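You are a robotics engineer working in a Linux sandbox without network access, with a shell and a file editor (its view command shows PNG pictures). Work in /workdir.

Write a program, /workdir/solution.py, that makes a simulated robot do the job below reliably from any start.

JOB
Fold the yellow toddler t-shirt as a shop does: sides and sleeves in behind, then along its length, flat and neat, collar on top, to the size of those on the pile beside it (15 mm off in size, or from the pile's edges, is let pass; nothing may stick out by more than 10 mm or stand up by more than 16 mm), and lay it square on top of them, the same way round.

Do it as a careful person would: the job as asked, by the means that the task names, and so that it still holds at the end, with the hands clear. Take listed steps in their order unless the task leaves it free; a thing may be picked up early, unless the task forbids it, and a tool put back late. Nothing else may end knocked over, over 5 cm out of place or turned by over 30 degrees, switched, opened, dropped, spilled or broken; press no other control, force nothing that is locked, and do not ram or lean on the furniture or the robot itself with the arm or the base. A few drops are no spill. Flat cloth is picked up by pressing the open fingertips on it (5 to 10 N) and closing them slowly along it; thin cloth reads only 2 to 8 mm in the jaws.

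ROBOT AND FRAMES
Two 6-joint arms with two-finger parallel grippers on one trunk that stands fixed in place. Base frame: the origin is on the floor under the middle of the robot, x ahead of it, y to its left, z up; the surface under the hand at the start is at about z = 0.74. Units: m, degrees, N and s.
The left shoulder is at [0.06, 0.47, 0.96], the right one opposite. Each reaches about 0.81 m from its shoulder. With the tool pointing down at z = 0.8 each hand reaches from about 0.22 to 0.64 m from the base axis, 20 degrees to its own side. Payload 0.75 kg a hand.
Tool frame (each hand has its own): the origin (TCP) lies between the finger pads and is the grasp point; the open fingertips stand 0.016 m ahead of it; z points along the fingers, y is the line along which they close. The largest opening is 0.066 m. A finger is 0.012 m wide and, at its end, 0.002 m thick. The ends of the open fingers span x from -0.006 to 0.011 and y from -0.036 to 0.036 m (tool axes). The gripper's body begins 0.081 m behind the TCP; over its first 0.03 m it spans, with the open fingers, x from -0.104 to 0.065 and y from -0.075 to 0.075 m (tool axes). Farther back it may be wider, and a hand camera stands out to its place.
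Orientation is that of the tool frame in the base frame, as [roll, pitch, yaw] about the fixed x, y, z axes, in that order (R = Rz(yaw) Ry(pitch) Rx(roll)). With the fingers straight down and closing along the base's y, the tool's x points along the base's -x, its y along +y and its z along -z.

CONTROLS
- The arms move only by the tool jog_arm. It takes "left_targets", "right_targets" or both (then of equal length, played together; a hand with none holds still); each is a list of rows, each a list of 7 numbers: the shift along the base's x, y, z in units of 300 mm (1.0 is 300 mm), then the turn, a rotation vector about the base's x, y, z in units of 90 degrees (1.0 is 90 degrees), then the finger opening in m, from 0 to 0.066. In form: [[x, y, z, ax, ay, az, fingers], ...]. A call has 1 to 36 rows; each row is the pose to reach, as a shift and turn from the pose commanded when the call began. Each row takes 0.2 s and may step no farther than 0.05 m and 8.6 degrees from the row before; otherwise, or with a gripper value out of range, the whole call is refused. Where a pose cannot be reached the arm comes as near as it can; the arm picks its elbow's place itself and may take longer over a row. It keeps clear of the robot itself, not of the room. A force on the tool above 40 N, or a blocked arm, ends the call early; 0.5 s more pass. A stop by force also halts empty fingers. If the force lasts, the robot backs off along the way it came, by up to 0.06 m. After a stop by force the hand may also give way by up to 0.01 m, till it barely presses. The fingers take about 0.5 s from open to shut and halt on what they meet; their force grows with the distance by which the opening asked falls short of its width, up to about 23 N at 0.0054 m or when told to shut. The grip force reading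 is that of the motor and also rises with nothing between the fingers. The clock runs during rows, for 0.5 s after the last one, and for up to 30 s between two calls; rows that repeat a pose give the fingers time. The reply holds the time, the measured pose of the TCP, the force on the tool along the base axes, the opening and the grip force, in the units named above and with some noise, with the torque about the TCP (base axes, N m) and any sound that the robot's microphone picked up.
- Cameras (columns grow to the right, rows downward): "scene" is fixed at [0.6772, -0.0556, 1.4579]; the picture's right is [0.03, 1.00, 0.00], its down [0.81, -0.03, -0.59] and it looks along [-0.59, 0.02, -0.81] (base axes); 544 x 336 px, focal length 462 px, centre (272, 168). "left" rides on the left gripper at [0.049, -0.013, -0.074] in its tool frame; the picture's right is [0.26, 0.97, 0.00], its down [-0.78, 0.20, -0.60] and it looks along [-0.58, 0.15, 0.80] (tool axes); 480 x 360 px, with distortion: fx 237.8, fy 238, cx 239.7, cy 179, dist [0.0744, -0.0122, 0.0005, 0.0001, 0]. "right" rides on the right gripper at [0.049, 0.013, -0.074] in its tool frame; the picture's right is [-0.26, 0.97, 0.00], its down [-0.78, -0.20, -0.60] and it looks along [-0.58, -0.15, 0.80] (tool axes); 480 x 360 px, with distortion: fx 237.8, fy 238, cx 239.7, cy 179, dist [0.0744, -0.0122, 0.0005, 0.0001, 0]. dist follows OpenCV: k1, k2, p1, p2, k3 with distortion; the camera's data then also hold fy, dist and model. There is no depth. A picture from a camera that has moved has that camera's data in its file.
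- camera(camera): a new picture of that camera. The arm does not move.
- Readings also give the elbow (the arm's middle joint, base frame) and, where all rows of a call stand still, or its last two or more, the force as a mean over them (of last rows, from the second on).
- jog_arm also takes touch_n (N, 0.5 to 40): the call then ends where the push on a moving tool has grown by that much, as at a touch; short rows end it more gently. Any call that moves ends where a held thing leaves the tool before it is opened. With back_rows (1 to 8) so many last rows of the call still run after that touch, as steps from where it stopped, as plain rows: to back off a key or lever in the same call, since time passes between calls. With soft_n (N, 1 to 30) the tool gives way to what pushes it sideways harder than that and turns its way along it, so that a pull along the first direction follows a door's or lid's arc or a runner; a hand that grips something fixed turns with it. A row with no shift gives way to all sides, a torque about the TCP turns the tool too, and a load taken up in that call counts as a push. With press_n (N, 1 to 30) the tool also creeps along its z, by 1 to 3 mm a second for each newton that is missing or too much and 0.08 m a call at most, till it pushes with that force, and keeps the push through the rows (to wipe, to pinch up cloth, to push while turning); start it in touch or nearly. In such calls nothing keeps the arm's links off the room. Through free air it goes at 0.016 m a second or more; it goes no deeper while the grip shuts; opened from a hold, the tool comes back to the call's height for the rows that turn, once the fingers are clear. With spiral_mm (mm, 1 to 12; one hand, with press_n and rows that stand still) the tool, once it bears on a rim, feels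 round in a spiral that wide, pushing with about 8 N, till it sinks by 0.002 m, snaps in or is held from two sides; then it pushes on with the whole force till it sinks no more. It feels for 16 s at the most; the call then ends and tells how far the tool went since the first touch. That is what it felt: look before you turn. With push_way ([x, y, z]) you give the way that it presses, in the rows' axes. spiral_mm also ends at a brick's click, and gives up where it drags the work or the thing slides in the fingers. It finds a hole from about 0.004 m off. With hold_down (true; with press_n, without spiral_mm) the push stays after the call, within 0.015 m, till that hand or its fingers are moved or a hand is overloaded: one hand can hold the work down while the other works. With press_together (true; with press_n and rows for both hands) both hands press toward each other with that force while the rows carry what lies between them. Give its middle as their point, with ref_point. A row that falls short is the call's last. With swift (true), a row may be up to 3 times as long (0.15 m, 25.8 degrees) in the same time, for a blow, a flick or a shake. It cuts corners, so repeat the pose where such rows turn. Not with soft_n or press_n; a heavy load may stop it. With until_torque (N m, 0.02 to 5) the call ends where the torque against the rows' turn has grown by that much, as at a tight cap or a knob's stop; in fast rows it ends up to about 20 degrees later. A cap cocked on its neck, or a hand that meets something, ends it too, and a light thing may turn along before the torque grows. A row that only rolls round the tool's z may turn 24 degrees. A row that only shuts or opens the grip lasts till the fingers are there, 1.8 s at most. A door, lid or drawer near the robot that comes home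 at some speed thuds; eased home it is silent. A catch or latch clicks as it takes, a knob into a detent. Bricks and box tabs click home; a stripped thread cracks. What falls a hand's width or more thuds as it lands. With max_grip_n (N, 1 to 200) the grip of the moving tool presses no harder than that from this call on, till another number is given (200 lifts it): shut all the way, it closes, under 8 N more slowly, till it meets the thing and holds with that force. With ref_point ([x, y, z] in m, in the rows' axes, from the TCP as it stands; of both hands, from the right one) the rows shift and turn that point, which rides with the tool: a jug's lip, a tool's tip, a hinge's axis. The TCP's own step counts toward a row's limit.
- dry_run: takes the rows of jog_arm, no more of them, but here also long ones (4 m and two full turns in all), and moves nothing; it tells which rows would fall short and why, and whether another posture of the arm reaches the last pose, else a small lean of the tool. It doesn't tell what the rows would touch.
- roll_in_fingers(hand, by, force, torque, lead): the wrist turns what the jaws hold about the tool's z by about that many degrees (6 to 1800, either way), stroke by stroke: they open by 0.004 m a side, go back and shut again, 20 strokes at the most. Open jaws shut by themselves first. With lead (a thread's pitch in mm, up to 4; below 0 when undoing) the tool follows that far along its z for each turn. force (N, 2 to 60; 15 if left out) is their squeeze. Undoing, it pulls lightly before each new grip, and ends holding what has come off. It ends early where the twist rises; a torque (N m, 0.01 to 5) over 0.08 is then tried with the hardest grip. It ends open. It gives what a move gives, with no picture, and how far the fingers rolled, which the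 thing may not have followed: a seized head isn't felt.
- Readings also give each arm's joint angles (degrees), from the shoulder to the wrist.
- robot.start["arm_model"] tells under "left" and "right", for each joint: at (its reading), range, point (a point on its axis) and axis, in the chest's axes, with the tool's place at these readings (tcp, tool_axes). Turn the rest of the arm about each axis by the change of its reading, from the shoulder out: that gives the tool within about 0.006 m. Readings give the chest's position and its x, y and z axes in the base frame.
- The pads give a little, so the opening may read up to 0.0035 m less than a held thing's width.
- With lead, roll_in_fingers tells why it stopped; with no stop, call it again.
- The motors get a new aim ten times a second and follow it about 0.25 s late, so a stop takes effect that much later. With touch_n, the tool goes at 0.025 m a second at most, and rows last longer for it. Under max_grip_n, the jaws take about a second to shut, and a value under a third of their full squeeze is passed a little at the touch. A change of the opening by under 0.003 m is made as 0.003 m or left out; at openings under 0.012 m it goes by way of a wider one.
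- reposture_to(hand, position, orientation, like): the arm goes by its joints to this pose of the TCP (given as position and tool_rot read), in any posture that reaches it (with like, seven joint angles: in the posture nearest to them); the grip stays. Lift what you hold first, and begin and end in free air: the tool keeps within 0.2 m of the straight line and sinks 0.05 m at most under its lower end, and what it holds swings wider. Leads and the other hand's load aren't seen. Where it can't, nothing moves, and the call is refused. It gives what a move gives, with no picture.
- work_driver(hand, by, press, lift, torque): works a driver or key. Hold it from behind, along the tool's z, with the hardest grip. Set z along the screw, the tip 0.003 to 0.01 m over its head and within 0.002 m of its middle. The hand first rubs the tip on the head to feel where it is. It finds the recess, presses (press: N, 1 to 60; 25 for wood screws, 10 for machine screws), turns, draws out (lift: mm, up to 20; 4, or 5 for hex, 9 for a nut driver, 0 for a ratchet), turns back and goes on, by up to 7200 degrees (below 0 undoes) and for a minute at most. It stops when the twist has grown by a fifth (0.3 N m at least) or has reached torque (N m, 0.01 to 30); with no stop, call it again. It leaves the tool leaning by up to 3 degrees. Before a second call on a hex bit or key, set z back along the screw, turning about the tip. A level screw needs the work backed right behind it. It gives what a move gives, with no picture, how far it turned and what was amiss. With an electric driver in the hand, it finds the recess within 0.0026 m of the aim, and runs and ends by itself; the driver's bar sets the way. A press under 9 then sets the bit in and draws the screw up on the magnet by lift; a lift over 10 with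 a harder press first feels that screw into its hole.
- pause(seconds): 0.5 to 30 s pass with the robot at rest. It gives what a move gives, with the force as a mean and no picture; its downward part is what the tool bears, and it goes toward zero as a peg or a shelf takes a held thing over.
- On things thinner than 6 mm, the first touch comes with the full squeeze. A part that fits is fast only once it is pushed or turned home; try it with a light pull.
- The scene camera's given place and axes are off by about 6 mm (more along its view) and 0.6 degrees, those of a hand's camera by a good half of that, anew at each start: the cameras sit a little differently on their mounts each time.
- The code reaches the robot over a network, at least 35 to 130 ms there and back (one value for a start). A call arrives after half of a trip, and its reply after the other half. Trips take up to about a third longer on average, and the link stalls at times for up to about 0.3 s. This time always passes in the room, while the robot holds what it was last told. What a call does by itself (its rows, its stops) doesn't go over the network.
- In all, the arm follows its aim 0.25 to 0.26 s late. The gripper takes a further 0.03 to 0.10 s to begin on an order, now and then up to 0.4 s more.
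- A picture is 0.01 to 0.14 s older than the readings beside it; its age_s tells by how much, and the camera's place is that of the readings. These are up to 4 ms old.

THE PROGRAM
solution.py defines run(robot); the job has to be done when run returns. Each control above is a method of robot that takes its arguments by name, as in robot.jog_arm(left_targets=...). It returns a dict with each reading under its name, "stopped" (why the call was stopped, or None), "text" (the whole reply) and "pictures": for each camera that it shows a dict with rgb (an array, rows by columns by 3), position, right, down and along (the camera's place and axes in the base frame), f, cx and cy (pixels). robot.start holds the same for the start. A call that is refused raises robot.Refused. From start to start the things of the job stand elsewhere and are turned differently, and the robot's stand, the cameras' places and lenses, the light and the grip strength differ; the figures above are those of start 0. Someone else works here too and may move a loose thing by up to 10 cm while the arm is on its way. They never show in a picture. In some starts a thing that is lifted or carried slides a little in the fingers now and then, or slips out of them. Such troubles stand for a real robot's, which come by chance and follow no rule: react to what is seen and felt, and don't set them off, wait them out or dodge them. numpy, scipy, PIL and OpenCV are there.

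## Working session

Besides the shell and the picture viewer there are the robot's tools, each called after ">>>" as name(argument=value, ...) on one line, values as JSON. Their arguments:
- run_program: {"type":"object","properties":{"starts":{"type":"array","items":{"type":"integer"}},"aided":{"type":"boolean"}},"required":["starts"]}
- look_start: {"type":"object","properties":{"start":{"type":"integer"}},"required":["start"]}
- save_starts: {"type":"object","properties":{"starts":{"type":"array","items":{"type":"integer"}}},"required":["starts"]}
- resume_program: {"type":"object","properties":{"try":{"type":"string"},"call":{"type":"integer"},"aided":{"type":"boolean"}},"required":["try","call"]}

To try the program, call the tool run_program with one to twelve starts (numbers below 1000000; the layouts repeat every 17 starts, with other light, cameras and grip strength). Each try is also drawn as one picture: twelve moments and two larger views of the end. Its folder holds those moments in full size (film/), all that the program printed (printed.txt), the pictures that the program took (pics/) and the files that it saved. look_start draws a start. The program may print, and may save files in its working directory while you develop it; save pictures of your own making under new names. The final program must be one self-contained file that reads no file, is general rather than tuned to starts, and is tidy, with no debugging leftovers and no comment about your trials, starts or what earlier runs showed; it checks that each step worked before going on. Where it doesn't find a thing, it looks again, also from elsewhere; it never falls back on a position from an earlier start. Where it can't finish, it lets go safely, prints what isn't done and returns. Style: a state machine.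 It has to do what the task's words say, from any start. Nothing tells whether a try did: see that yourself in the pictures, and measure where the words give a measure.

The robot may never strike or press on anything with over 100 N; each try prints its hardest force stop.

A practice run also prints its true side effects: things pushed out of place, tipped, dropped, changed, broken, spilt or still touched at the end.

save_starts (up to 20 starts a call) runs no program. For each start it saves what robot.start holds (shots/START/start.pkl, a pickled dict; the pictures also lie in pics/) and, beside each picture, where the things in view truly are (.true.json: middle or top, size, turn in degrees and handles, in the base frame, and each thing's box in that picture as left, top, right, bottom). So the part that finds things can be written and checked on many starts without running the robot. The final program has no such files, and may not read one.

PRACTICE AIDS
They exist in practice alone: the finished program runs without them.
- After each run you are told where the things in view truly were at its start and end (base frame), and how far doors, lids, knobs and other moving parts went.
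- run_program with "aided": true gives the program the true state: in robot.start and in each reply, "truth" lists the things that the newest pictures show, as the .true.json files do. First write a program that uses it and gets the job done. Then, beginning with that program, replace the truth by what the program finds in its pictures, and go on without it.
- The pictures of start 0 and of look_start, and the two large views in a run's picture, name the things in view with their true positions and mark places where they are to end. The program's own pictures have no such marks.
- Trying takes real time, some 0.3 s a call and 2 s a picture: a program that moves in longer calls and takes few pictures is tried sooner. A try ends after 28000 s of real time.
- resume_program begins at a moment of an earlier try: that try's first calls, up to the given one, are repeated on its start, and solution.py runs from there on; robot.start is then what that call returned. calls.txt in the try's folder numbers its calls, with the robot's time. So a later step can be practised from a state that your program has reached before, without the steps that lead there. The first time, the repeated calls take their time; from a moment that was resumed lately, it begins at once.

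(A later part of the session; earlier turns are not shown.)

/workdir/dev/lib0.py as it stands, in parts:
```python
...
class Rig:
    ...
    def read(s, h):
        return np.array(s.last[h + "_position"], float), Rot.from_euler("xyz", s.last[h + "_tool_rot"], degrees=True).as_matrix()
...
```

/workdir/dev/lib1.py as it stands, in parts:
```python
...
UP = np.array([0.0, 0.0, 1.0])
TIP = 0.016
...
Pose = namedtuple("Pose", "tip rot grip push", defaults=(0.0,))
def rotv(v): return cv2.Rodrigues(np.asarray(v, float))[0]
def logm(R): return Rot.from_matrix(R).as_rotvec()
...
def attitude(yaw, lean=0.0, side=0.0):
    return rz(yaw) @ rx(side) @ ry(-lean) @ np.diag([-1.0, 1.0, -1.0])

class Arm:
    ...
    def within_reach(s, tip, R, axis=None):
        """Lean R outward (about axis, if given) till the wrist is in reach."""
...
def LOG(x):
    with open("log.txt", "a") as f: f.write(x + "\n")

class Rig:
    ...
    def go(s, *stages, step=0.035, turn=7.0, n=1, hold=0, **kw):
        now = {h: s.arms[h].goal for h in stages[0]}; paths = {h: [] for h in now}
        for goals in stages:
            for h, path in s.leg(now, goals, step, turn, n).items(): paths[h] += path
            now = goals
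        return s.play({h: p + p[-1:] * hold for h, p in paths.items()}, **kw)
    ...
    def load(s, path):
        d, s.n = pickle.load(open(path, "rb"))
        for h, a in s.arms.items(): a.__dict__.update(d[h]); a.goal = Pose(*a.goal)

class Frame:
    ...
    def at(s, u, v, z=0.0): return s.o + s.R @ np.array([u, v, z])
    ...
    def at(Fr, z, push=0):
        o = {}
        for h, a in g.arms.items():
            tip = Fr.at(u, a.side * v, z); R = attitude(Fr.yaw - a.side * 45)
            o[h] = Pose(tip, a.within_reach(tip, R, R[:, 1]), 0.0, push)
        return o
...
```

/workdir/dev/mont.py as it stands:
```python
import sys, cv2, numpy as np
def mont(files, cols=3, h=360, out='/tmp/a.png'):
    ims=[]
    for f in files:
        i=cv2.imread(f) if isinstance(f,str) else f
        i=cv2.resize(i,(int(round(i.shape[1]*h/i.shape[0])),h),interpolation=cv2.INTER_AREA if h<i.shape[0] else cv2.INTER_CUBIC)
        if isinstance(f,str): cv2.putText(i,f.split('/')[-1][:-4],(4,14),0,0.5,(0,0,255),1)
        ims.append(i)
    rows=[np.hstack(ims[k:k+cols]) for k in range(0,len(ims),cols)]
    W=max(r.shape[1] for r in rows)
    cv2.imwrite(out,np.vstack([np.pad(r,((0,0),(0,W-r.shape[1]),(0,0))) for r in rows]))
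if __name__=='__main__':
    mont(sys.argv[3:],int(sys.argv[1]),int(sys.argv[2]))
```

```bash
cd /workdir/runs; for s in 205 225 245 265 285 305 308 328 348 368 388 391; do echo "== $s var $(( (s/17)%12 ))"; grep -E "PINCH" 007_start$s/log.txt | tr '\n' ' '; echo; grep TRUTH 007_start$s/log.txt | tail -1 | cut -c1-330; done; cd /workdir; f=""; for s in 205 225 245 265 285 305 308 328 348 368 388 391; do f="$f $(ls runs/007_start$s/pics/*scene.png | tail -1)"; done; python3 dev/mont.py 3 336 $f
```

```text
== 205 var 0
    PINCH hem {'left': 0.0}     PINCH sleeve {'left': 0.0022}     PINCH hem {'right': 0.0021}     PINCH sleeve {'right': 0.0} 
    TRUTH [[0.286, -0.052, 0.754], [0.275, 0.053, 0.748], [0.569, -0.063, 0.753], [0.558, -0.218, 0.741]] neck [0.658, -0.003, 0.742] top 0.765 c [0.477, -0.023, 0.745] box [[0.278, 0.093, 0.752], [0.276, -0.092, 0.752], [0.558, -0.218, 0.741], [0.655, 0.072, 0.747]]
== 225 var 1
    PINCH hem {'left': 0.0042}     PINCH sleeve {'left': 0.0024}     PINCH hem {'right': 0.0024}     PINCH sleeve {'right': 0.0021} 
    TRUTH [[0.28, -0.033, 0.75], [0.288, 0.053, 0.754], [0.567, -0.038, 0.759], [0.575, 0.032, 0.759]] neck [0.649, -0.006, 0.742] top 0.774 c [0.472, -0.002, 0.747] box [[0.272, 0.083, 0.758], [0.268, -0.081, 0.746], [0.63, -0.098, 0.749], [0.648, 0.072, 0.744]]
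== 245 var 2
    PINCH hem {'left': 0.0212}     PINCH sleeve {'left': 0.0022}     PINCH hem {'right': 0.0261}     PINCH sleeve {'right': 0.0007} 
    TRUTH [[0.272, -0.048, 0.747], [0.274, 0.094, 0.747], [0.571, -0.032, 0.746], [0.572, 0.033, 0.767]] neck [0.656, 0.006, 0.742] top 0.769 c [0.477, 0.01, 0.746] box [[0.648, 0.092, 0.745], [0.277, 0.116, 0.744], [0.275, -0.086, 0.752], [0.646, -0.081, 0.744]]
== 265 var 3
    PINCH hem {'left': 0.0}     PINCH sleeve {'left': 0.0024}     PINCH hem {'right': 0.0}     PINCH sleeve {'right': 0.0021} 
    TRUTH [[0.283, -0.118, 0.748], [0.304, 0.071, 0.753], [0.578, -0.057, 0.756], [0.574, 0.016, 0.755]] neck [0.654, -0.008, 0.742] top 0.765 c [0.478, -0.032, 0.747] box [[0.64, 0.068, 0.743], [0.273, 0.036, 0.746], [0.29, -0.153, 0.751], [0.654, -0.096, 0.743]]
== 285 var 4
    PINCH hem {'left': 0.0031}     PINCH sleeve {'left': 0.0024}     PINCH hem {'right': 0.0024}     PINCH sleeve {'right': 0.0026} 
    TRUTH [[0.323, -0.121, 0.748], [0.337, 0.118, 0.752], [0.578, -0.066, 0.75], [0.576, 0.036, 0.761]] neck [0.659, -0.008, 0.742] top 0.77 c [0.483, -0.005, 0.747] box [[0.653, 0.069, 0.746], [0.284, 0.085, 0.743], [0.295, -0.094, 0.756], [0.646, -0.094, 0.745]]
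== 305 var 5
    PINCH both {'left': 0.0348, 'right': 0.0304} 
    TRUTH [[0.293, -0.193, 0.742], [0.269, 0.107, 0.742], [0.569, 0.21, 0.742], [0.6, -0.248, 0.741]] neck [0.662, -0.014, 0.742] top 0.748 c [0.484, -0.027, 0.742] box [[0.569, 0.21, 0.742], [0.269, 0.107, 0.742], [0.293, -0.193, 0.742], [0.6, -0.248, 0.741]]
== 308 var 6
    PINCH both {'left': 0.0015, 'right': 0.0} 
    TRUTH [[0.283, -0.165, 0.742], [0.275, 0.045, 0.748], [0.569, -0.035, 0.761], [0.591, -0.227, 0.741]] neck [0.658, 0.003, 0.742] top 0.765 c [0.48, -0.03, 0.744] box [[0.645, 0.086, 0.75], [0.274, 0.078, 0.746], [0.283, -0.165, 0.742], [0.591, -0.227, 0.741]]
== 328 var 7
    PINCH sleeve {'left': 0.0023} 
    TRUTH [[0.286, -0.145, 0.742], [0.325, 0.139, 0.742], [0.601, -0.024, 0.755], [0.594, -0.197, 0.741]] neck [0.655, 0.036, 0.742] top 0.765 c [0.483, -0.007, 0.745] box [[0.325, 0.139, 0.742], [0.286, -0.145, 0.742], [0.585, -0.206, 0.742], [0.639, 0.121, 0.747]]
== 348 var 8
    PINCH sleeve {'left': 0.0022}     PINCH sleeve {'right': 0.0} 
    TRUTH [[0.271, -0.13, 0.742], [0.28, 0.066, 0.748], [0.572, -0.042, 0.759], [0.573, -0.218, 0.742]] neck [0.656, 0.007, 0.742] top 0.764 c [0.478, -0.015, 0.744] box [[0.281, 0.101, 0.746], [0.271, -0.13, 0.742], [0.573, -0.218, 0.742], [0.655, 0.083, 0.743]]
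== 368 var 9
    PINCH sleeve {'left': 0.0026} 
    TRUTH [[0.345, -0.177, 0.742], [0.314, 0.091, 0.752], [0.592, -0.005, 0.763], [0.603, -0.158, 0.742]] neck [0.661, 0.071, 0.742] top 0.766 c [0.496, -0.003, 0.746] box [[0.663, 0.123, 0.742], [0.314, 0.091, 0.752], [0.345, -0.177, 0.742], [0.603, -0.158, 0.742]]
== 388 var 10
    PINCH sleeve {'left': 0.0}     PINCH sleeve {'right': 0.0011} 
    TRUTH [[0.284, -0.028, 0.753], [0.334, 0.22, 0.742], [0.63, 0.231, 0.741], [0.6, 0.043, 0.758]] neck [0.671, 0.0, 0.742] top 0.771 c [0.503, 0.054, 0.745] box [[0.334, 0.22, 0.742], [0.286, -0.047, 0.753], [0.654, -0.076, 0.744], [0.63, 0.231, 0.741]]
== 391 var 11
    PINCH hem {'left': 0.0}     PINCH sleeve {'left': 0.0017}     PINCH hem {'right': 0.0}     PINCH sleeve {'right': 0.002} 
    TRUTH [[0.279, -0.137, 0.742], [0.283, 0.065, 0.749], [0.576, -0.039, 0.762], [0.552, -0.04, 0.755]] neck [0.661, 0.001, 0.742] top 0.766 c [0.481, -0.012, 0.745] box [[0.66, 0.079, 0.744], [0.281, 0.099, 0.751], [0.279, -0.137, 0.742], [0.637, -0.115, 0.748]]
```

View /tmp/a.png

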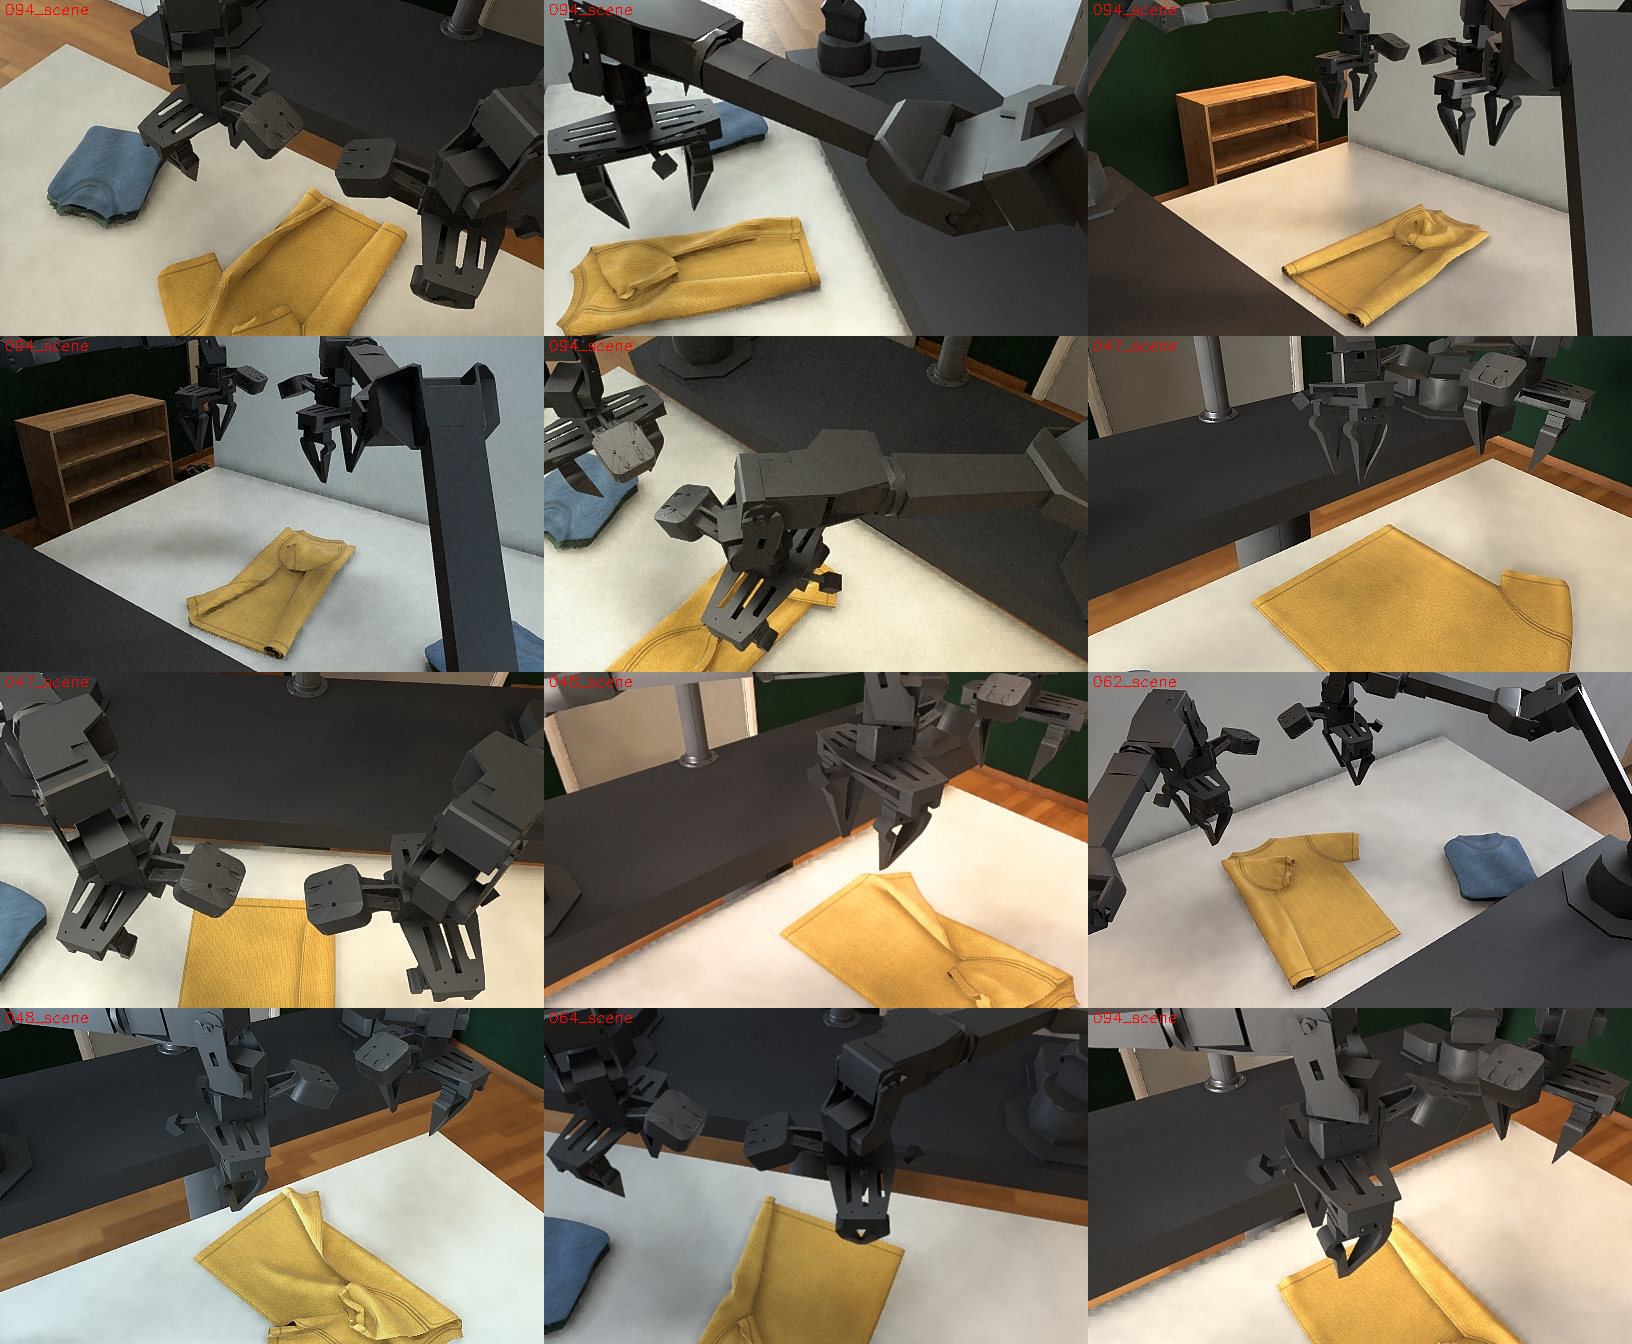

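```bash
cd /workdir/runs; grep -h -E "^\[" 00[4-9]*/log.txt | grep -E "t=[0-9.]+ .+" | cut -c1-330 | sed -E 's/^\[[0-9]+ //' | awk '{k=$0; gsub(/[0-9.]+/,"N",k); if(!(k in s)){s[k]=1; print}}' | head -30; python3 - <<'E'
import pickle
r=pickle.load(open('/workdir/runs/009_start225/rec.pkl','rb'))
for x in r:
    if 'read' in x and ('reach' in x['read']['text'] or 'meet' in x['read']['text']): print(x['read']['text'][:1500]); print(x['read'].keys()); break
for x in r:
    if x.get('truth'): 
        for t in x['truth']: print(t)
        break
E
cat /workdir/runs/009_start225/calls.txt | head -20
```

```text
hem shut] t=27.5 stopped in row 5 (left hand): the force on the tool passed its limit at 41 N (the readings are from after the stop); the commanded pose is now the measured one
arc] t=46.2 stopped in row 16 (left hand): the held thing left the tool; the commanded pose is now the measured one
hem shut] t=58.6 stopped in row 4 (right hand): the force on the tool passed its limit at 42 N (the readings are from after the stop); the commanded pose is now the measured one
both hover] t=20.3 right hand out of reach, approached as far as the arm can: row 10 (row 10: the arm would meet the robot's body; short by 0.008 m and 1.0 degrees)
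both press] t=21.2 right hand out of reach, approached as far as the arm can: row 1 (row 1: the arm would meet the robot's body; short by 0.05 m and 1.0 degrees)
both shut] t=22.2 right hand out of reach, approached as far as the arm can: row 1 (row 1: the arm would meet the robot's body; short by 0.015 m and 2.0 degrees)
view] t=31.1 right hand out of reach, approached as far as the arm can: row 6 (row 6: the arm is stretched; short by 0.047 m and 6.0 degrees)
arc] t=77.1 stopped in row 12 (right hand): the held thing left the tool; the commanded pose is now the measured one
hem press] t=93.2 right hand out of reach, approached as far as the arm can: row 2 (row 2: the arm would meet the robot's body; short by 0.008 m and 0.0 degrees)
hem press2] t=94.0 right hand out of reach, approached as far as the arm can: row 1 (row 1: the arm would meet the robot's body; short by 0.005 m and 0.0 degrees)
clock: 93.2
left_position: [0.2647, 0.0675, 0.7711]
left_tool_rot: [-176.9, -17.4, -89.1]
left_ft_force: [0.5, -2.1, 1.3]
left_torque: [0.02, 0.02, 0.05]
left_opening: 0.0381
left_finger_force: 0.2
left_joint angles: [60.6, 29.7, 0.0, 110.2, 13.8, 23.8, 140.1]
left_elbow: [0.1581, 0.295, 1.1909]
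right_position: [0.2547, -0.064, 0.7709]
right_tool_rot: [177.4, -13.5, 87.8]
right_ft_force: [-0.4, 1.0, 0.6]
right_torque: [-0.04, 0.01, 0.0]
right_opening: 0.0378
right_finger_force: 0.1
right_joint angles: [62.9, 30.5, 0.0, 107.6, 6.8, 28.6, 149.8]
right_elbow: [0.1529, -0.2889, 1.188]
right hand out of reach, approached as far as the arm can: row 2 (row 2: the arm would meet the robot's body; short by 0.008 m and 0.0 degrees)
left joints allow a turn about the tool's z of: [310.0, -30.0]
right joints allow a turn about the tool's z of: [20.0, 0.0]
chest position: [-0.0, 0.0, 0.96]
chest axes: [[1.0, 0.0, 0.0], [0.0, 1.0, 0.0], [0.0, 0.0, 1.0]]
dict_keys(['stopped', 'text', 'clock', 'left_position', 'left_tool_rot', 'left_ft_force', 'left_torque', 'left_opening', 'left_finger_force', 'left_joint angles', 'left_elbow', 'right_position', 'right_tool_rot', 'right_ft_force', 'right_torque', 'right_opening', 'right_finger_force', 'right_joint angles', 'right_elbow', 'right hand out of reach, approached as far as the arm can', "left joints allow a turn about the tool's z of", "right joints allow a turn about the tool's z of", 'chest position', 'chest axes', 'truth'])
{'name': 'yellow toddler t-shirt', 'centre': [0.472, -0.002, 0.747], 'corners': [[0.272, 0.083, 0.758], [0.268, -0.081, 0.746], [0.63, -0.098, 0.749], [0.648, 0.072, 0.744]], 'top_z': 0.774, 'own_corners': [[0.28, -0.033, 0.75], [0.288, 0.053, 0.754], [0.567, -0.038, 0.759], [0.575, 0.032, 0.759]], 'lies_open': 0.55, 'neck': [0.649, -0.006, 0.742]}
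{'name': 'folded blue t-shirt', 'centre': [0.375, -0.401, 0.77], 'size': [0.18, 0.199, 0.02], 'yaw': -79.0, 'tilt': 0, 'foot_top_z': [0.76, 0.781]}
{'name': 'folded green t-shirt', 'centre': [0.382, -0.403, 0.75], 'size': [0.18, 0.199, 0.02], 'yaw': -82.0, 'tilt': 0, 'foot_top_z': [0.737, 0.762]}
1 1.5 s jog_arm
2 1.5 s camera
3 1.6 s camera
4 3.0 s jog_arm
5 3.0 s camera
6 3.1 s camera
7 5.1 s jog_arm
8 5.2 s camera
9 5.3 s camera
10 7.1 s jog_arm
11 7.1 s camera
12 7.2 s camera
13 9.3 s jog_arm
14 12.9 s jog_arm
15 14.1 s jog_arm
16 15.4 s jog_arm
17 15.5 s camera
18 15.6 s camera
19 17.1 s jog_arm
20 17.2 s camera
```

```bash
cd /workdir; python3 - <<'E'
import json,glob,numpy as np
for n in range(17):
    T={}
    for f in glob.glob(f'shots/{n}/pics/*.true.json'):
        for t in json.load(open(f))['things']: T[t['name']]=t
    y=T['yellow toddler t-shirt']; c=np.array(y['own_corners']); o=(c[0]+c[1])/2; u=np.array(y['neck'])-o
    b=T.get('folded blue t-shirt'); gr=T.get('folded green t-shirt')
    print(n,'hem',o[:2].round(3),'yaw',round(np.degrees(np.arctan2(u[1],u[0]))), 'blue',b and (b['centre'],b['yaw']+90),'green',gr and (gr['centre'],gr['yaw']+90))
E
```

```text
0 hem [ 0.215 -0.022] yaw 11 blue ([0.438, -0.461, 0.77], -4.0) green ([0.443, -0.468, 0.75], -6.0)
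1 hem [ 0.234 -0.01 ] yaw 2 blue ([0.45, -0.418, 0.77], 17.0) green ([0.457, -0.419, 0.75], 14.0)
2 hem [ 0.185 -0.074] yaw -2 blue None green None
3 hem [0.233 0.073] yaw -9 blue ([0.5, -0.384, 0.77], 20.0) green ([0.508, -0.385, 0.75], 17.0)
4 hem [ 0.22  -0.042] yaw 9 blue ([0.375, -0.401, 0.77], 11.0) green None
5 hem [ 0.221 -0.058] yaw -9 blue ([0.434, -0.456, 0.77], -6.0) green ([0.438, -0.463, 0.75], -8.0)
6 hem [0.263 0.096] yaw -17 blue ([0.516, -0.366, 0.77], -17.0) green ([0.516, -0.375, 0.75], -20.0)
7 hem [0.206 0.023] yaw -2 blue ([0.337, -0.364, 0.77], 17.0) green ([0.345, -0.364, 0.75], 15.0)
8 hem [ 0.224 -0.008] yaw 16 blue ([0.298, -0.39, 0.77], -28.0) green ([0.295, -0.398, 0.75], -31.0)
9 hem [0.24  0.038] yaw -4 blue ([0.484, -0.399, 0.77], -10.0) green ([0.488, -0.406, 0.75], -12.0)
10 hem [ 0.259 -0.072] yaw 3 blue ([0.456, -0.434, 0.77], -22.0) green ([0.455, -0.443, 0.75], -24.0)
11 hem [ 0.281 -0.077] yaw 2 blue ([0.48, -0.498, 0.77], -28.0) green ([0.478, -0.506, 0.75], -30.0)
12 hem [0.256 0.033] yaw -1 blue ([0.379, -0.396, 0.77], -27.0) green ([0.376, -0.405, 0.75], -30.0)
13 hem [0.236 0.04 ] yaw 2 blue ([0.473, -0.401, 0.77], 13.0) green ([0.481, -0.403, 0.75], 10.0)
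14 hem [0.302 0.096] yaw -18 blue ([0.518, -0.357, 0.77], -1.0) green ([0.524, -0.364, 0.75], -3.0)
15 hem [ 0.207 -0.065] yaw 0 blue ([0.518, -0.367, 0.772], 19.0) green ([0.525, -0.366, 0.751], 16.0)
16 hem [ 0.267 -0.046] yaw 2 blue ([0.413, -0.443, 0.77], -10.0) green ([0.416, -0.451, 0.75], -13.0)
```

```bash
cd /workdir/dev; cat > e7.py <<'E'
def dry(g, h, poses):
    a = g.arms[h]; p0, R0 = a.sent; rows = []
    for q in poses:
        p = q.tip - TIP * q.rot[:, 2]
        rows.append([*((p - p0) / 0.3).tolist(), *(logm(q.rot @ R0.T) / (math.pi / 2)).tolist(), float(q.grip)])
    r = g.robot.dry_run(**{h + "_targets": rows})
    return r
def run(robot):
    g = Rig(robot); X, Y = np.eye(3)[:2]
    def test(tag, h, tip, R, w=0.04, axis=None):
        a = g.arms[h]; tip = np.array(tip, float)
        R = a.within_reach(tip, R, axis)
        r = dry(g, h, [Pose(tip + 0.12 * UP, R, w), Pose(tip + 0.04 * UP, R, w), Pose(tip - 0.008 * UP, R, w)])
        LOG(f"{tag} {tip.round(3)} lean {math.degrees(math.acos(-R[2,2])):.0f}: " + r["text"].replace("\n", " | ")[:330])
    for x in (0.255, 0.265, 0.275, 0.285, 0.30):
        R = attitude(45); test(f"far diag {x}", "right", [x + 0.004, 0.146, 0.74], R, axis=R[:, 1])
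        R = attitude(-45); test(f"far diag end {x}", "right", [x + 0.018, 0.058, 0.752], R, axis=R[:, 1])
        R = attitude(90); test(f"far u {x}", "right", [x + 0.002, 0.14, 0.74], R, axis=R[:, 1])
        R = attitude(45); test(f"near diag {x}", "left", [x + 0.004, 0.146, 0.74], R)
        R = attitude(-45); test(f"near diag end {x}", "left", [x + 0.018, 0.058, 0.752], R)
        test(f"near v {x}", "left", [x + 0.02, 0.146, 0.74], attitude(0))
        test(f"near v end {x}", "left", [x + 0.02, 0.06, 0.752], attitude(0, 0, 30))
        test(f"length in {x}", "right", [x + 0.005, -0.065, 0.74], attitude(90, 15))
        test(f"length out {x}", "right", [x + 0.005, -0.065, 0.74], attitude(-90, -15))
        test(f"length in L {x}", "left", [x + 0.005, 0.065, 0.74], attitude(-90, 15))
    for c, psi in (([0.298, -0.39], -28), ([0.337, -0.364], 17), ([0.375, -0.401], 11), ([0.413, -0.443], -10), ([0.48, -0.498], -28)):
        P = Frame(c, psi); U = P.R[:, 0]
        for yaw in (-90, 90):
            for lean in (-20, 0, 20, 40):
                R = rotv(np.cross(U, UP) * math.radians(lean)) @ attitude(psi + yaw)
                test(f"pile {c} yaw {yaw} lean {lean}", "right", P.at(-0.105, 0, 0.06), R, 0.05)
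E
cat lib1.py see1.py exp1.py e7.py > ../solution.py
```

```text
(no output)
```

>>> run_program(starts=[3], aided=true)

```text
start 3: the program ran to its end; ended at 4 s after 90 calls; force stops 0; side effects: none; picture: runs/010_start3/film.png
truly, at the start (base frame, m): yellow toddler t-shirt middle [0.436, 0.039, 0.742], its own corners (two of the hem, then the upper outer ends) [[0.209, -0.076, 0.742], [0.258, 0.221, 0.742], [0.573, 0.25, 0.743], [0.498, -0.204, 0.743]], the middle of its top edge [0.613, 0.01, 0.742], 100% lying open; folded blue t-shirt middle [0.5, -0.384, 0.77], turned -70.0 degrees; folded green t-shirt middle [0.508, -0.385, 0.75], turned -73.0 degrees
truly, at the end (base frame, m): yellow toddler t-shirt middle [0.436, 0.039, 0.742], its own corners (two of the hem, then the upper outer ends) [[0.209, -0.076, 0.742], [0.258, 0.221, 0.742], [0.573, 0.25, 0.743], [0.498, -0.204, 0.743]], the middle of its top edge [0.613, 0.01, 0.742], 100% lying open; folded blue t-shirt middle [0.5, -0.384, 0.77], turned -70.0 degrees; folded green t-shirt middle [0.508, -0.385, 0.75], turned -73.0 degrees
```

```bash
cd /workdir/runs; d=$(ls -d * | tail -1); echo $d; head -3 $d/log.txt; echo; cat $d/log.txt | cut -c1-200
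```

```text
010_start3
far diag 0.255 [0.259 0.146 0.74 ] lean 18: right hand would fall short: row 1, 2, 3 (row 1: the arm would meet the other arm; short by 0.135 m and 19.0 degrees; no clear posture reaches the last pose from here; it does with the tool turned by [20.0, 20.0, 9.0] degrees about the base axes)
far diag end 0.255 [0.273 0.058 0.752] lean 0: right hand would fall short: row 1, 2 (row 1: the arm would meet the other arm; short by 0.044 m and 8.0 degrees; another posture of the arm reaches the last pose)
far u 0.255 [0.257 0.14  0.74 ] lean 15: right hand would fall short: row 1, 2, 3 (row 1: the arm would meet the other arm; short by 0.11 m and 30.0 degrees; another posture of the arm reaches the last pose)

far diag 0.255 [0.259 0.146 0.74 ] lean 18: right hand would fall short: row 1, 2, 3 (row 1: the arm would meet the other arm; short by 0.135 m and 19.0 degrees; no clear posture reaches the last pose
far diag end 0.255 [0.273 0.058 0.752] lean 0: right hand would fall short: row 1, 2 (row 1: the arm would meet the other arm; short by 0.044 m and 8.0 degrees; another posture of the arm reaches the 
far u 0.255 [0.257 0.14  0.74 ] lean 15: right hand would fall short: row 1, 2, 3 (row 1: the arm would meet the other arm; short by 0.11 m and 30.0 degrees; another posture of the arm reaches the las
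near diag 0.255 [0.259 0.146 0.74 ] lean 0: every row is in reach
near diag end 0.255 [0.273 0.058 0.752] lean 0: every row is in reach
near v 0.255 [0.275 0.146 0.74 ] lean 0: every row is in reach
near v end 0.255 [0.275 0.06  0.752] lean 30: every row is in reach
length in 0.255 [ 0.26  -0.065  0.74 ] lean 15: every row is in reach
length out 0.255 [ 0.26  -0.065  0.74 ] lean 15: every row is in reach
length in L 0.255 [0.26  0.065 0.74 ] lean 15: every row is in reach
far diag 0.265 [0.269 0.146 0.74 ] lean 18: right hand would fall short: row 1, 2, 3 (row 1: the arm would meet the other arm; short by 0.13 m and 19.0 degrees; another posture of the arm reaches the 
far diag end 0.265 [0.283 0.058 0.752] lean 0: right hand would fall short: row 1, 2, 3 (row 1: the arm would meet the other arm; short by 0.044 m and 8.0 degrees; another posture of the arm reaches t
far u 0.265 [0.267 0.14  0.74 ] lean 16: right hand would fall short: row 1, 2 (row 1: the arm would meet the other arm; short by 0.107 m and 29.0 degrees; another posture of the arm reaches the last 
near diag 0.265 [0.269 0.146 0.74 ] lean 0: every row is in reach
near diag end 0.265 [0.283 0.058 0.752] lean 0: every row is in reach
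near v 0.265 [0.285 0.146 0.74 ] lean 0: every row is in reach
near v end 0.265 [0.285 0.06  0.752] lean 30: every row is in reach
length in 0.265 [ 0.27  -0.065  0.74 ] lean 15: every row is in reach
length out 0.265 [ 0.27  -0.065  0.74 ] lean 15: every row is in reach
length in L 0.265 [0.27  0.065 0.74 ] lean 15: every row is in reach
far diag 0.275 [0.279 0.146 0.74 ] lean 19: right hand would fall short: row 1, 2, 3 (row 1: the arm would meet the other arm; short by 0.129 m and 19.0 degrees; another posture of the arm reaches the
far diag end 0.275 [0.293 0.058 0.752] lean 0: right hand would fall short: row 1, 2, 3 (row 1: the arm would meet the other arm; short by 0.046 m and 8.0 degrees; another posture of the arm reaches t
far u 0.275 [0.277 0.14  0.74 ] lean 17: right hand would fall short: row 1, 2 (row 1: the arm would meet the other arm; short by 0.098 m and 27.0 degrees; another posture of the arm reaches the last 
near diag 0.275 [0.279 0.146 0.74 ] lean 0: every row is in reach
near diag end 0.275 [0.293 0.058 0.752] lean 0: every row is in reach
near v 0.275 [0.295 0.146 0.74 ] lean 0: every row is in reach
near v end 0.275 [0.295 0.06  0.752] lean 30: every row is in reach
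length in 0.275 [ 0.28  -0.065  0.74 ] lean 15: every row is in reach
length out 0.275 [ 0.28  -0.065  0.74 ] lean 15: every row is in reach
length in L 0.275 [0.28  0.065 0.74 ] lean 15: every row is in reach
far diag 0.285 [0.289 0.146 0.74 ] lean 21: right hand would fall short: row 1, 2, 3 (row 1: the arm would meet the other arm; short by 0.124 m and 18.0 degrees; another posture of the arm reaches the
far diag end 0.285 [0.303 0.058 0.752] lean 0: right hand would fall short: row 1, 2 (row 1: the arm would meet the other arm; short by 0.046 m and 8.0 degrees; another posture of the arm reaches the 
far u 0.285 [0.287 0.14  0.74 ] lean 18: right hand would fall short: row 1, 2 (row 1: the arm would meet the other arm; short by 0.095 m and 26.0 degrees; another posture of the arm reaches the last 
near diag 0.285 [0.289 0.146 0.74 ] lean 0: every row is in reach
near diag end 0.285 [0.303 0.058 0.752] lean 0: every row is in reach
near v 0.285 [0.305 0.146 0.74 ] lean 0: every row is in reach
near v end 0.285 [0.305 0.06  0.752] lean 30: every row is in reach
length in 0.285 [ 0.29  -0.065  0.74 ] lean 15: every row is in reach
length out 0.285 [ 0.29  -0.065  0.74 ] lean 15: every row is in reach
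length in L 0.285 [0.29  0.065 0.74 ] lean 15: every row is in reach
far diag 0.3 [0.304 0.146 0.74 ] lean 22: right hand would fall short: row 1, 2, 3 (row 1: the arm would meet the other arm; short by 0.122 m and 18.0 degrees; another posture of the arm reaches the l
far diag end 0.3 [0.318 0.058 0.752] lean 0: every row is in reach
far u 0.3 [0.302 0.14  0.74 ] lean 20: right hand would fall short: row 1 (row 1: the arm would meet the other arm; short by 0.07 m and 20.0 degrees; another posture of the arm reaches the last pose)
near diag 0.3 [0.304 0.146 0.74 ] lean 0: every row is in reach
near diag end 0.3 [0.318 0.058 0.752] lean 0: every row is in reach
near v 0.3 [0.32  0.146 0.74 ] lean 0: every row is in reach
near v end 0.3 [0.32  0.06  0.752] lean 30: every row is in reach
length in 0.3 [ 0.305 -0.065  0.74 ] lean 15: every row is in reach
length out 0.3 [ 0.305 -0.065  0.74 ] lean 15: every row is in reach
length in L 0.3 [0.305 0.065 0.74 ] lean 15: every row is in reach
pile [0.298, -0.39] yaw -90 lean -20 [ 0.205 -0.341  0.8  ] lean 20: right hand would fall short: row 3 (row 3: the arm would meet the robot's body; short by 0.032 m and 0.0 degrees; no clear posture 
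pile [0.298, -0.39] yaw -90 lean 0 [ 0.205 -0.341  0.8  ] lean 0: right hand would fall short: row 3 (row 3: the arm would meet the robot's body; short by 0.045 m and 0.0 degrees; no clear posture rea
pile [0.298, -0.39] yaw -90 lean 20 [ 0.205 -0.341  0.8  ] lean 20: right hand would fall short: row 1, 2, 3 (row 1: joint 6 at its end (1 is at the shoulder); short by 0.026 m and 12.0 degrees; no cl
pile [0.298, -0.39] yaw -90 lean 40 [ 0.205 -0.341  0.8  ] lean 40: right hand would fall short: row 1, 2, 3 (row 1: joint 6 at its end (1 is at the shoulder); short by 0.065 m and 30.0 degrees; no cl
pile [0.298, -0.39] yaw 90 lean -20 [ 0.205 -0.341  0.8  ] lean 20: right hand would fall short: row 3 (row 3: the arm would meet the robot's body; short by 0.036 m and 0.0 degrees; no clear posture r
pile [0.298, -0.39] yaw 90 lean 0 [ 0.205 -0.341  0.8  ] lean 0: right hand would fall short: row 3 (row 3: the arm would meet the robot's body; short by 0.047 m and 0.0 degrees; no clear posture reac
pile [0.298, -0.39] yaw 90 lean 20 [ 0.205 -0.341  0.8  ] lean 20: right hand would fall short: row 2, 3 (row 2: the arm would meet the robot's body; short by 0.011 m and 0.0 degrees; no clear posture
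pile [0.298, -0.39] yaw 90 lean 40 [ 0.205 -0.341  0.8  ] lean 40: right hand would fall short: row 2, 3 (row 2: the arm would meet the robot's body; short by 0.02 m and 0.0 degrees; no clear posture 
pile [0.337, -0.364] yaw -90 lean -20 [ 0.237 -0.395  0.8  ] lean 20: every row is in reach
pile [0.337, -0.364] yaw -90 lean 0 [ 0.237 -0.395  0.8  ] lean 0: every row is in reach
pile [0.337, -0.364] yaw -90 lean 20 [ 0.237 -0.395  0.8  ] lean 20: right hand would fall short: row 2, 3 (row 2: the arm would meet the robot's body; short by 0.014 m and 0.0 degrees; no clear postu
pile [0.337, -0.364] yaw -90 lean 40 [ 0.237 -0.395  0.8  ] lean 40: right hand would fall short: row 2, 3 (row 2: the arm would meet the robot's body; short by 0.066 m and 0.0 degrees; no clear postu
pile [0.337, -0.364] yaw 90 lean -20 [ 0.237 -0.395  0.8  ] lean 20: every row is in reach
pile [0.337, -0.364] yaw 90 lean 0 [ 0.237 -0.395  0.8  ] lean 0: every row is in reach
pile [0.337, -0.364] yaw 90 lean 20 [ 0.237 -0.395  0.8  ] lean 20: right hand would fall short: row 2, 3 (row 2: the arm would meet the robot's body; short by 0.01 m and 0.0 degrees; no clear posture
pile [0.337, -0.364] yaw 90 lean 40 [ 0.237 -0.395  0.8  ] lean 40: right hand would fall short: row 2, 3 (row 2: the arm would meet the robot's body; short by 0.062 m and 0.0 degrees; no clear postur
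pile [0.375, -0.401] yaw -90 lean -20 [ 0.272 -0.421  0.8  ] lean 20: every row is in reach
pile [0.375, -0.401] yaw -90 lean 0 [ 0.272 -0.421  0.8  ] lean 0: every row is in reach
pile [0.375, -0.401] yaw -90 lean 20 [ 0.272 -0.421  0.8  ] lean 20: right hand would fall short: row 3 (row 3: the arm would meet the robot's body; short by 0.012 m and 0.0 degrees; no clear posture 
pile [0.375, -0.401] yaw -90 lean 40 [ 0.272 -0.421  0.8  ] lean 40: right hand would fall short: row 2, 3 (row 2: the arm would meet the robot's body; short by 0.036 m and 0.0 degrees; no clear postu
pile [0.375, -0.401] yaw 90 lean -20 [ 0.272 -0.421  0.8  ] lean 20: every row is in reach
pile [0.375, -0.401] yaw 90 lean 0 [ 0.272 -0.421  0.8  ] lean 0: every row is in reach
pile [0.375, -0.401] yaw 90 lean 20 [ 0.272 -0.421  0.8  ] lean 20: right hand would fall short: row 3 (row 3: the arm would meet the robot's body; short by 0.008 m and 0.0 degrees; no clear posture r
pile [0.375, -0.401] yaw 90 lean 40 [ 0.272 -0.421  0.8  ] lean 40: right hand would fall short: row 2, 3 (row 2: the arm would meet the robot's body; short by 0.034 m and 0.0 degrees; no clear postur
pile [0.413, -0.443] yaw -90 lean -20 [ 0.31  -0.425  0.8  ] lean 20: every row is in reach
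pile [0.413, -0.443] yaw -90 lean 0 [ 0.31  -0.425  0.8  ] lean 0: every row is in reach
pile [0.413, -0.443] yaw -90 lean 20 [ 0.31  -0.425  0.8  ] lean 20: every row is in reach
pile [0.413, -0.443] yaw -90 lean 40 [ 0.31  -0.425  0.8  ] lean 40: right hand would fall short: row 2, 3 (row 2: joint 6 at its end (1 is at the shoulder); short by 0.051 m and 0.0 degrees; another 
pile [0.413, -0.443] yaw 90 lean -20 [ 0.31  -0.425  0.8  ] lean 20: every row is in reach
pile [0.413, -0.443] yaw 90 lean 0 [ 0.31  -0.425  0.8  ] lean 0: every row is in reach
pile [0.413, -0.443] yaw 90 lean 20 [ 0.31  -0.425  0.8  ] lean 20: every row is in reach
pile [0.413, -0.443] yaw 90 lean 40 [ 0.31  -0.425  0.8  ] lean 40: every row is in reach
pile [0.48, -0.498] yaw -90 lean -20 [ 0.387 -0.449  0.8  ] lean 20: every row is in reach
pile [0.48, -0.498] yaw -90 lean 0 [ 0.387 -0.449  0.8  ] lean 0: every row is in reach
pile [0.48, -0.498] yaw -90 lean 20 [ 0.387 -0.449  0.8  ] lean 20: every row is in reach
pile [0.48, -0.498] yaw -90 lean 40 [ 0.387 -0.449  0.8  ] lean 40: right hand would fall short: row 1, 2, 3 (row 1: joint 6 at its end (1 is at the shoulder); short by 0.005 m and 2.0 degrees; anothe
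pile [0.48, -0.498] yaw 90 lean -20 [ 0.387 -0.449  0.8  ] lean 20: every row is in reach
pile [0.48, -0.498] yaw 90 lean 0 [ 0.387 -0.449  0.8  ] lean 0: every row is in reach
pile [0.48, -0.498] yaw 90 lean 20 [ 0.387 -0.449  0.8  ] lean 20: every row is in reach
pile [0.48, -0.498] yaw 90 lean 40 [ 0.387 -0.449  0.8  ] lean 40: every row is in reach
```

```bash
cd /workdir/dev; python3 - <<'E'
s=open('e7.py').read()
a=s.index("    for x in (0.255"); 
s=s[:a]+'''    g.go({"left": Pose(np.array([0.57, 0.22, 0.85]), attitude(0), 0.04), "right": Pose(np.array([0.33, 0.0, 0.92]), attitude(45), 0.04)})
    for x in (0.255, 0.265, 0.275, 0.285, 0.30):
        for yaw in (30, 45, 60, 90):
            R = attitude(yaw); test(f"far {yaw} {x}", "right", [x + 0.004, 0.146, 0.74], R, axis=R[:, 1])
        R = attitude(-45); test(f"far diag end {x}", "right", [x + 0.018, 0.058, 0.752], R, axis=R[:, 1])
        R = attitude(0, 0, 30); test(f"far v end {x}", "right", [x + 0.018, 0.058, 0.752], R)
    for x in (0.215, 0.225, 0.235, 0.245):
        for y in (-0.35, -0.42):
            for yaw in (-118, -90, 62, 90):
                test(f"pile yaw {yaw}", "right", [x, y, 0.80], attitude(yaw), 0.06)
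'''
open('e7.py','w').write(s)
E
cat lib1.py see1.py exp1.py e7.py > ../solution.py
```

```text
(no output)
```

>>> run_program(starts=[3], aided=true)

```text
start 3: the program ran to its end; ended at 6 s after 63 calls; force stops 0; side effects: none; picture: runs/011_start3/film.png
truly, at the start (base frame, m): yellow toddler t-shirt middle [0.436, 0.039, 0.742], its own corners (two of the hem, then the upper outer ends) [[0.209, -0.076, 0.742], [0.258, 0.221, 0.742], [0.573, 0.25, 0.743], [0.498, -0.204, 0.743]], the middle of its top edge [0.613, 0.01, 0.742], 100% lying open; folded blue t-shirt middle [0.5, -0.384, 0.77], turned -70.0 degrees; folded green t-shirt middle [0.508, -0.385, 0.75], turned -73.0 degrees
truly, at the end (base frame, m): yellow toddler t-shirt middle [0.436, 0.039, 0.742], its own corners (two of the hem, then the upper outer ends) [[0.209, -0.076, 0.742], [0.258, 0.221, 0.742], [0.573, 0.25, 0.743], [0.498, -0.204, 0.743]], the middle of its top edge [0.613, 0.01, 0.742], 100% lying open
```

```bash
cd /workdir/runs; d=$(ls -d * | tail -1); cat $d/log.txt | sed 's/right hand would fall short//; s/the arm would meet//' | cut -c1-130
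```

```text
[1 ] t=3.3 
    l tip=[0.5691, 0.2217, 0.8512] err=[-0.9, 1.7, 1.2] rerr=[0.1, 0.1, 0.3] F=[-5.3, 1.8, 0.4] o=0.0388 g=0.0 q=[26, 51, 47, 0, 8
    r tip=[0.33, -0.0009, 0.9194] err=[-0.0, -0.9, -0.6] rerr=[0.0, 0.0, -0.1] F=[-3.6, -5.4, -1.5] o=0.0388 g=0.0 q=[60, 41, 51, 
far 30 0.255 [0.259 0.146 0.74 ] lean 23: : row 3 (row 3:  the robot's body; short by 0.046 m and 0.0 degrees; no clear posture re
far 45 0.255 [0.259 0.146 0.74 ] lean 18: : row 3 (row 3:  the robot's body; short by 0.027 m and 0.0 degrees; no clear posture re
far 60 0.255 [0.259 0.146 0.74 ] lean 16: : row 3 (row 3:  the robot's body; short by 0.025 m and 0.0 degrees; no clear posture re
far 90 0.255 [0.259 0.146 0.74 ] lean 16: every row is in reach
far diag end 0.255 [0.273 0.058 0.752] lean 0: every row is in reach
far v end 0.255 [0.273 0.058 0.752] lean 30: every row is in reach
far 30 0.265 [0.269 0.146 0.74 ] lean 24: : row 3 (row 3:  the robot's body; short by 0.042 m and 0.0 degrees; no clear posture re
far 45 0.265 [0.269 0.146 0.74 ] lean 18: every row is in reach
far 60 0.265 [0.269 0.146 0.74 ] lean 17: every row is in reach
far 90 0.265 [0.269 0.146 0.74 ] lean 18: every row is in reach
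far diag end 0.265 [0.283 0.058 0.752] lean 0: every row is in reach
far v end 0.265 [0.283 0.058 0.752] lean 30: every row is in reach
far 30 0.275 [0.279 0.146 0.74 ] lean 24: every row is in reach
far 45 0.275 [0.279 0.146 0.74 ] lean 19: every row is in reach
far 60 0.275 [0.279 0.146 0.74 ] lean 18: every row is in reach
far 90 0.275 [0.279 0.146 0.74 ] lean 18: every row is in reach
far diag end 0.275 [0.293 0.058 0.752] lean 0: every row is in reach
far v end 0.275 [0.293 0.058 0.752] lean 30: every row is in reach
far 30 0.285 [0.289 0.146 0.74 ] lean 25: every row is in reach
far 45 0.285 [0.289 0.146 0.74 ] lean 21: every row is in reach
far 60 0.285 [0.289 0.146 0.74 ] lean 18: every row is in reach
far 90 0.285 [0.289 0.146 0.74 ] lean 20: every row is in reach
far diag end 0.285 [0.303 0.058 0.752] lean 0: every row is in reach
far v end 0.285 [0.303 0.058 0.752] lean 30: every row is in reach
far 30 0.3 [0.304 0.146 0.74 ] lean 27: every row is in reach
far 45 0.3 [0.304 0.146 0.74 ] lean 22: every row is in reach
far 60 0.3 [0.304 0.146 0.74 ] lean 20: every row is in reach
far 90 0.3 [0.304 0.146 0.74 ] lean 21: every row is in reach
far diag end 0.3 [0.318 0.058 0.752] lean 0: every row is in reach
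far v end 0.3 [0.318 0.058 0.752] lean 30: every row is in reach
pile yaw -118 [ 0.215 -0.35   0.8  ] lean 0: : row 3 (row 3:  the robot's body; short by 0.009 m and 0.0 degrees; no clear posture
pile yaw -90 [ 0.215 -0.35   0.8  ] lean 0: : row 3 (row 3:  the robot's body; short by 0.006 m and 0.0 degrees; no clear posture 
pile yaw 62 [ 0.215 -0.35   0.8  ] lean 0: : row 3 (row 3:  the robot's body; short by 0.015 m and 0.0 degrees; no clear posture r
pile yaw 90 [ 0.215 -0.35   0.8  ] lean 0: : row 3 (row 3:  the robot's body; short by 0.009 m and 0.0 degrees; no clear posture r
pile yaw -118 [ 0.215 -0.42   0.8  ] lean 0: : row 3 (row 3:  the robot's body; short by 0.018 m and 0.0 degrees; no clear posture
pile yaw -90 [ 0.215 -0.42   0.8  ] lean 0: : row 3 (row 3:  the robot's body; short by 0.032 m and 0.0 degrees; no clear posture 
pile yaw 62 [ 0.215 -0.42   0.8  ] lean 0: : row 3 (row 3:  the robot's body; short by 0.028 m and 0.0 degrees; no clear posture r
pile yaw 90 [ 0.215 -0.42   0.8  ] lean 0: : row 3 (row 3:  the robot's body; short by 0.033 m and 0.0 degrees; no clear posture r
pile yaw -118 [ 0.225 -0.35   0.8  ] lean 0: every row is in reach
pile yaw -90 [ 0.225 -0.35   0.8  ] lean 0: every row is in reach
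pile yaw 62 [ 0.225 -0.35   0.8  ] lean 0: every row is in reach
pile yaw 90 [ 0.225 -0.35   0.8  ] lean 0: every row is in reach
pile yaw -118 [ 0.225 -0.42   0.8  ] lean 0: every row is in reach
pile yaw -90 [ 0.225 -0.42   0.8  ] lean 0: : row 3 (row 3:  the robot's body; short by 0.023 m and 0.0 degrees; no clear posture 
pile yaw 62 [ 0.225 -0.42   0.8  ] lean 0: every row is in reach
pile yaw 90 [ 0.225 -0.42   0.8  ] lean 0: : row 3 (row 3:  the robot's body; short by 0.022 m and 0.0 degrees; no clear posture r
pile yaw -118 [ 0.235 -0.35   0.8  ] lean 0: every row is in reach
pile yaw -90 [ 0.235 -0.35   0.8  ] lean 0: every row is in reach
pile yaw 62 [ 0.235 -0.35   0.8  ] lean 0: every row is in reach
pile yaw 90 [ 0.235 -0.35   0.8  ] lean 0: every row is in reach
pile yaw -118 [ 0.235 -0.42   0.8  ] lean 0: every row is in reach
pile yaw -90 [ 0.235 -0.42   0.8  ] lean 0: : row 3 (row 3:  the robot's body; short by 0.009 m and 0.0 degrees; no clear posture 
pile yaw 62 [ 0.235 -0.42   0.8  ] lean 0: every row is in reach
pile yaw 90 [ 0.235 -0.42   0.8  ] lean 0: : row 3 (row 3:  the robot's body; short by 0.007 m and 0.0 degrees; no clear posture r
pile yaw -118 [ 0.245 -0.35   0.8  ] lean 0: every row is in reach
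pile yaw -90 [ 0.245 -0.35   0.8  ] lean 0: every row is in reach
pile yaw 62 [ 0.245 -0.35   0.8  ] lean 0: every row is in reach
pile yaw 90 [ 0.245 -0.35   0.8  ] lean 0: every row is in reach
pile yaw -118 [ 0.245 -0.42   0.8  ] lean 0: every row is in reach
pile yaw -90 [ 0.245 -0.42   0.8  ] lean 0: every row is in reach
pile yaw 62 [ 0.245 -0.42   0.8  ] lean 0: every row is in reach
pile yaw 90 [ 0.245 -0.42   0.8  ] lean 0: every row is in reach
```

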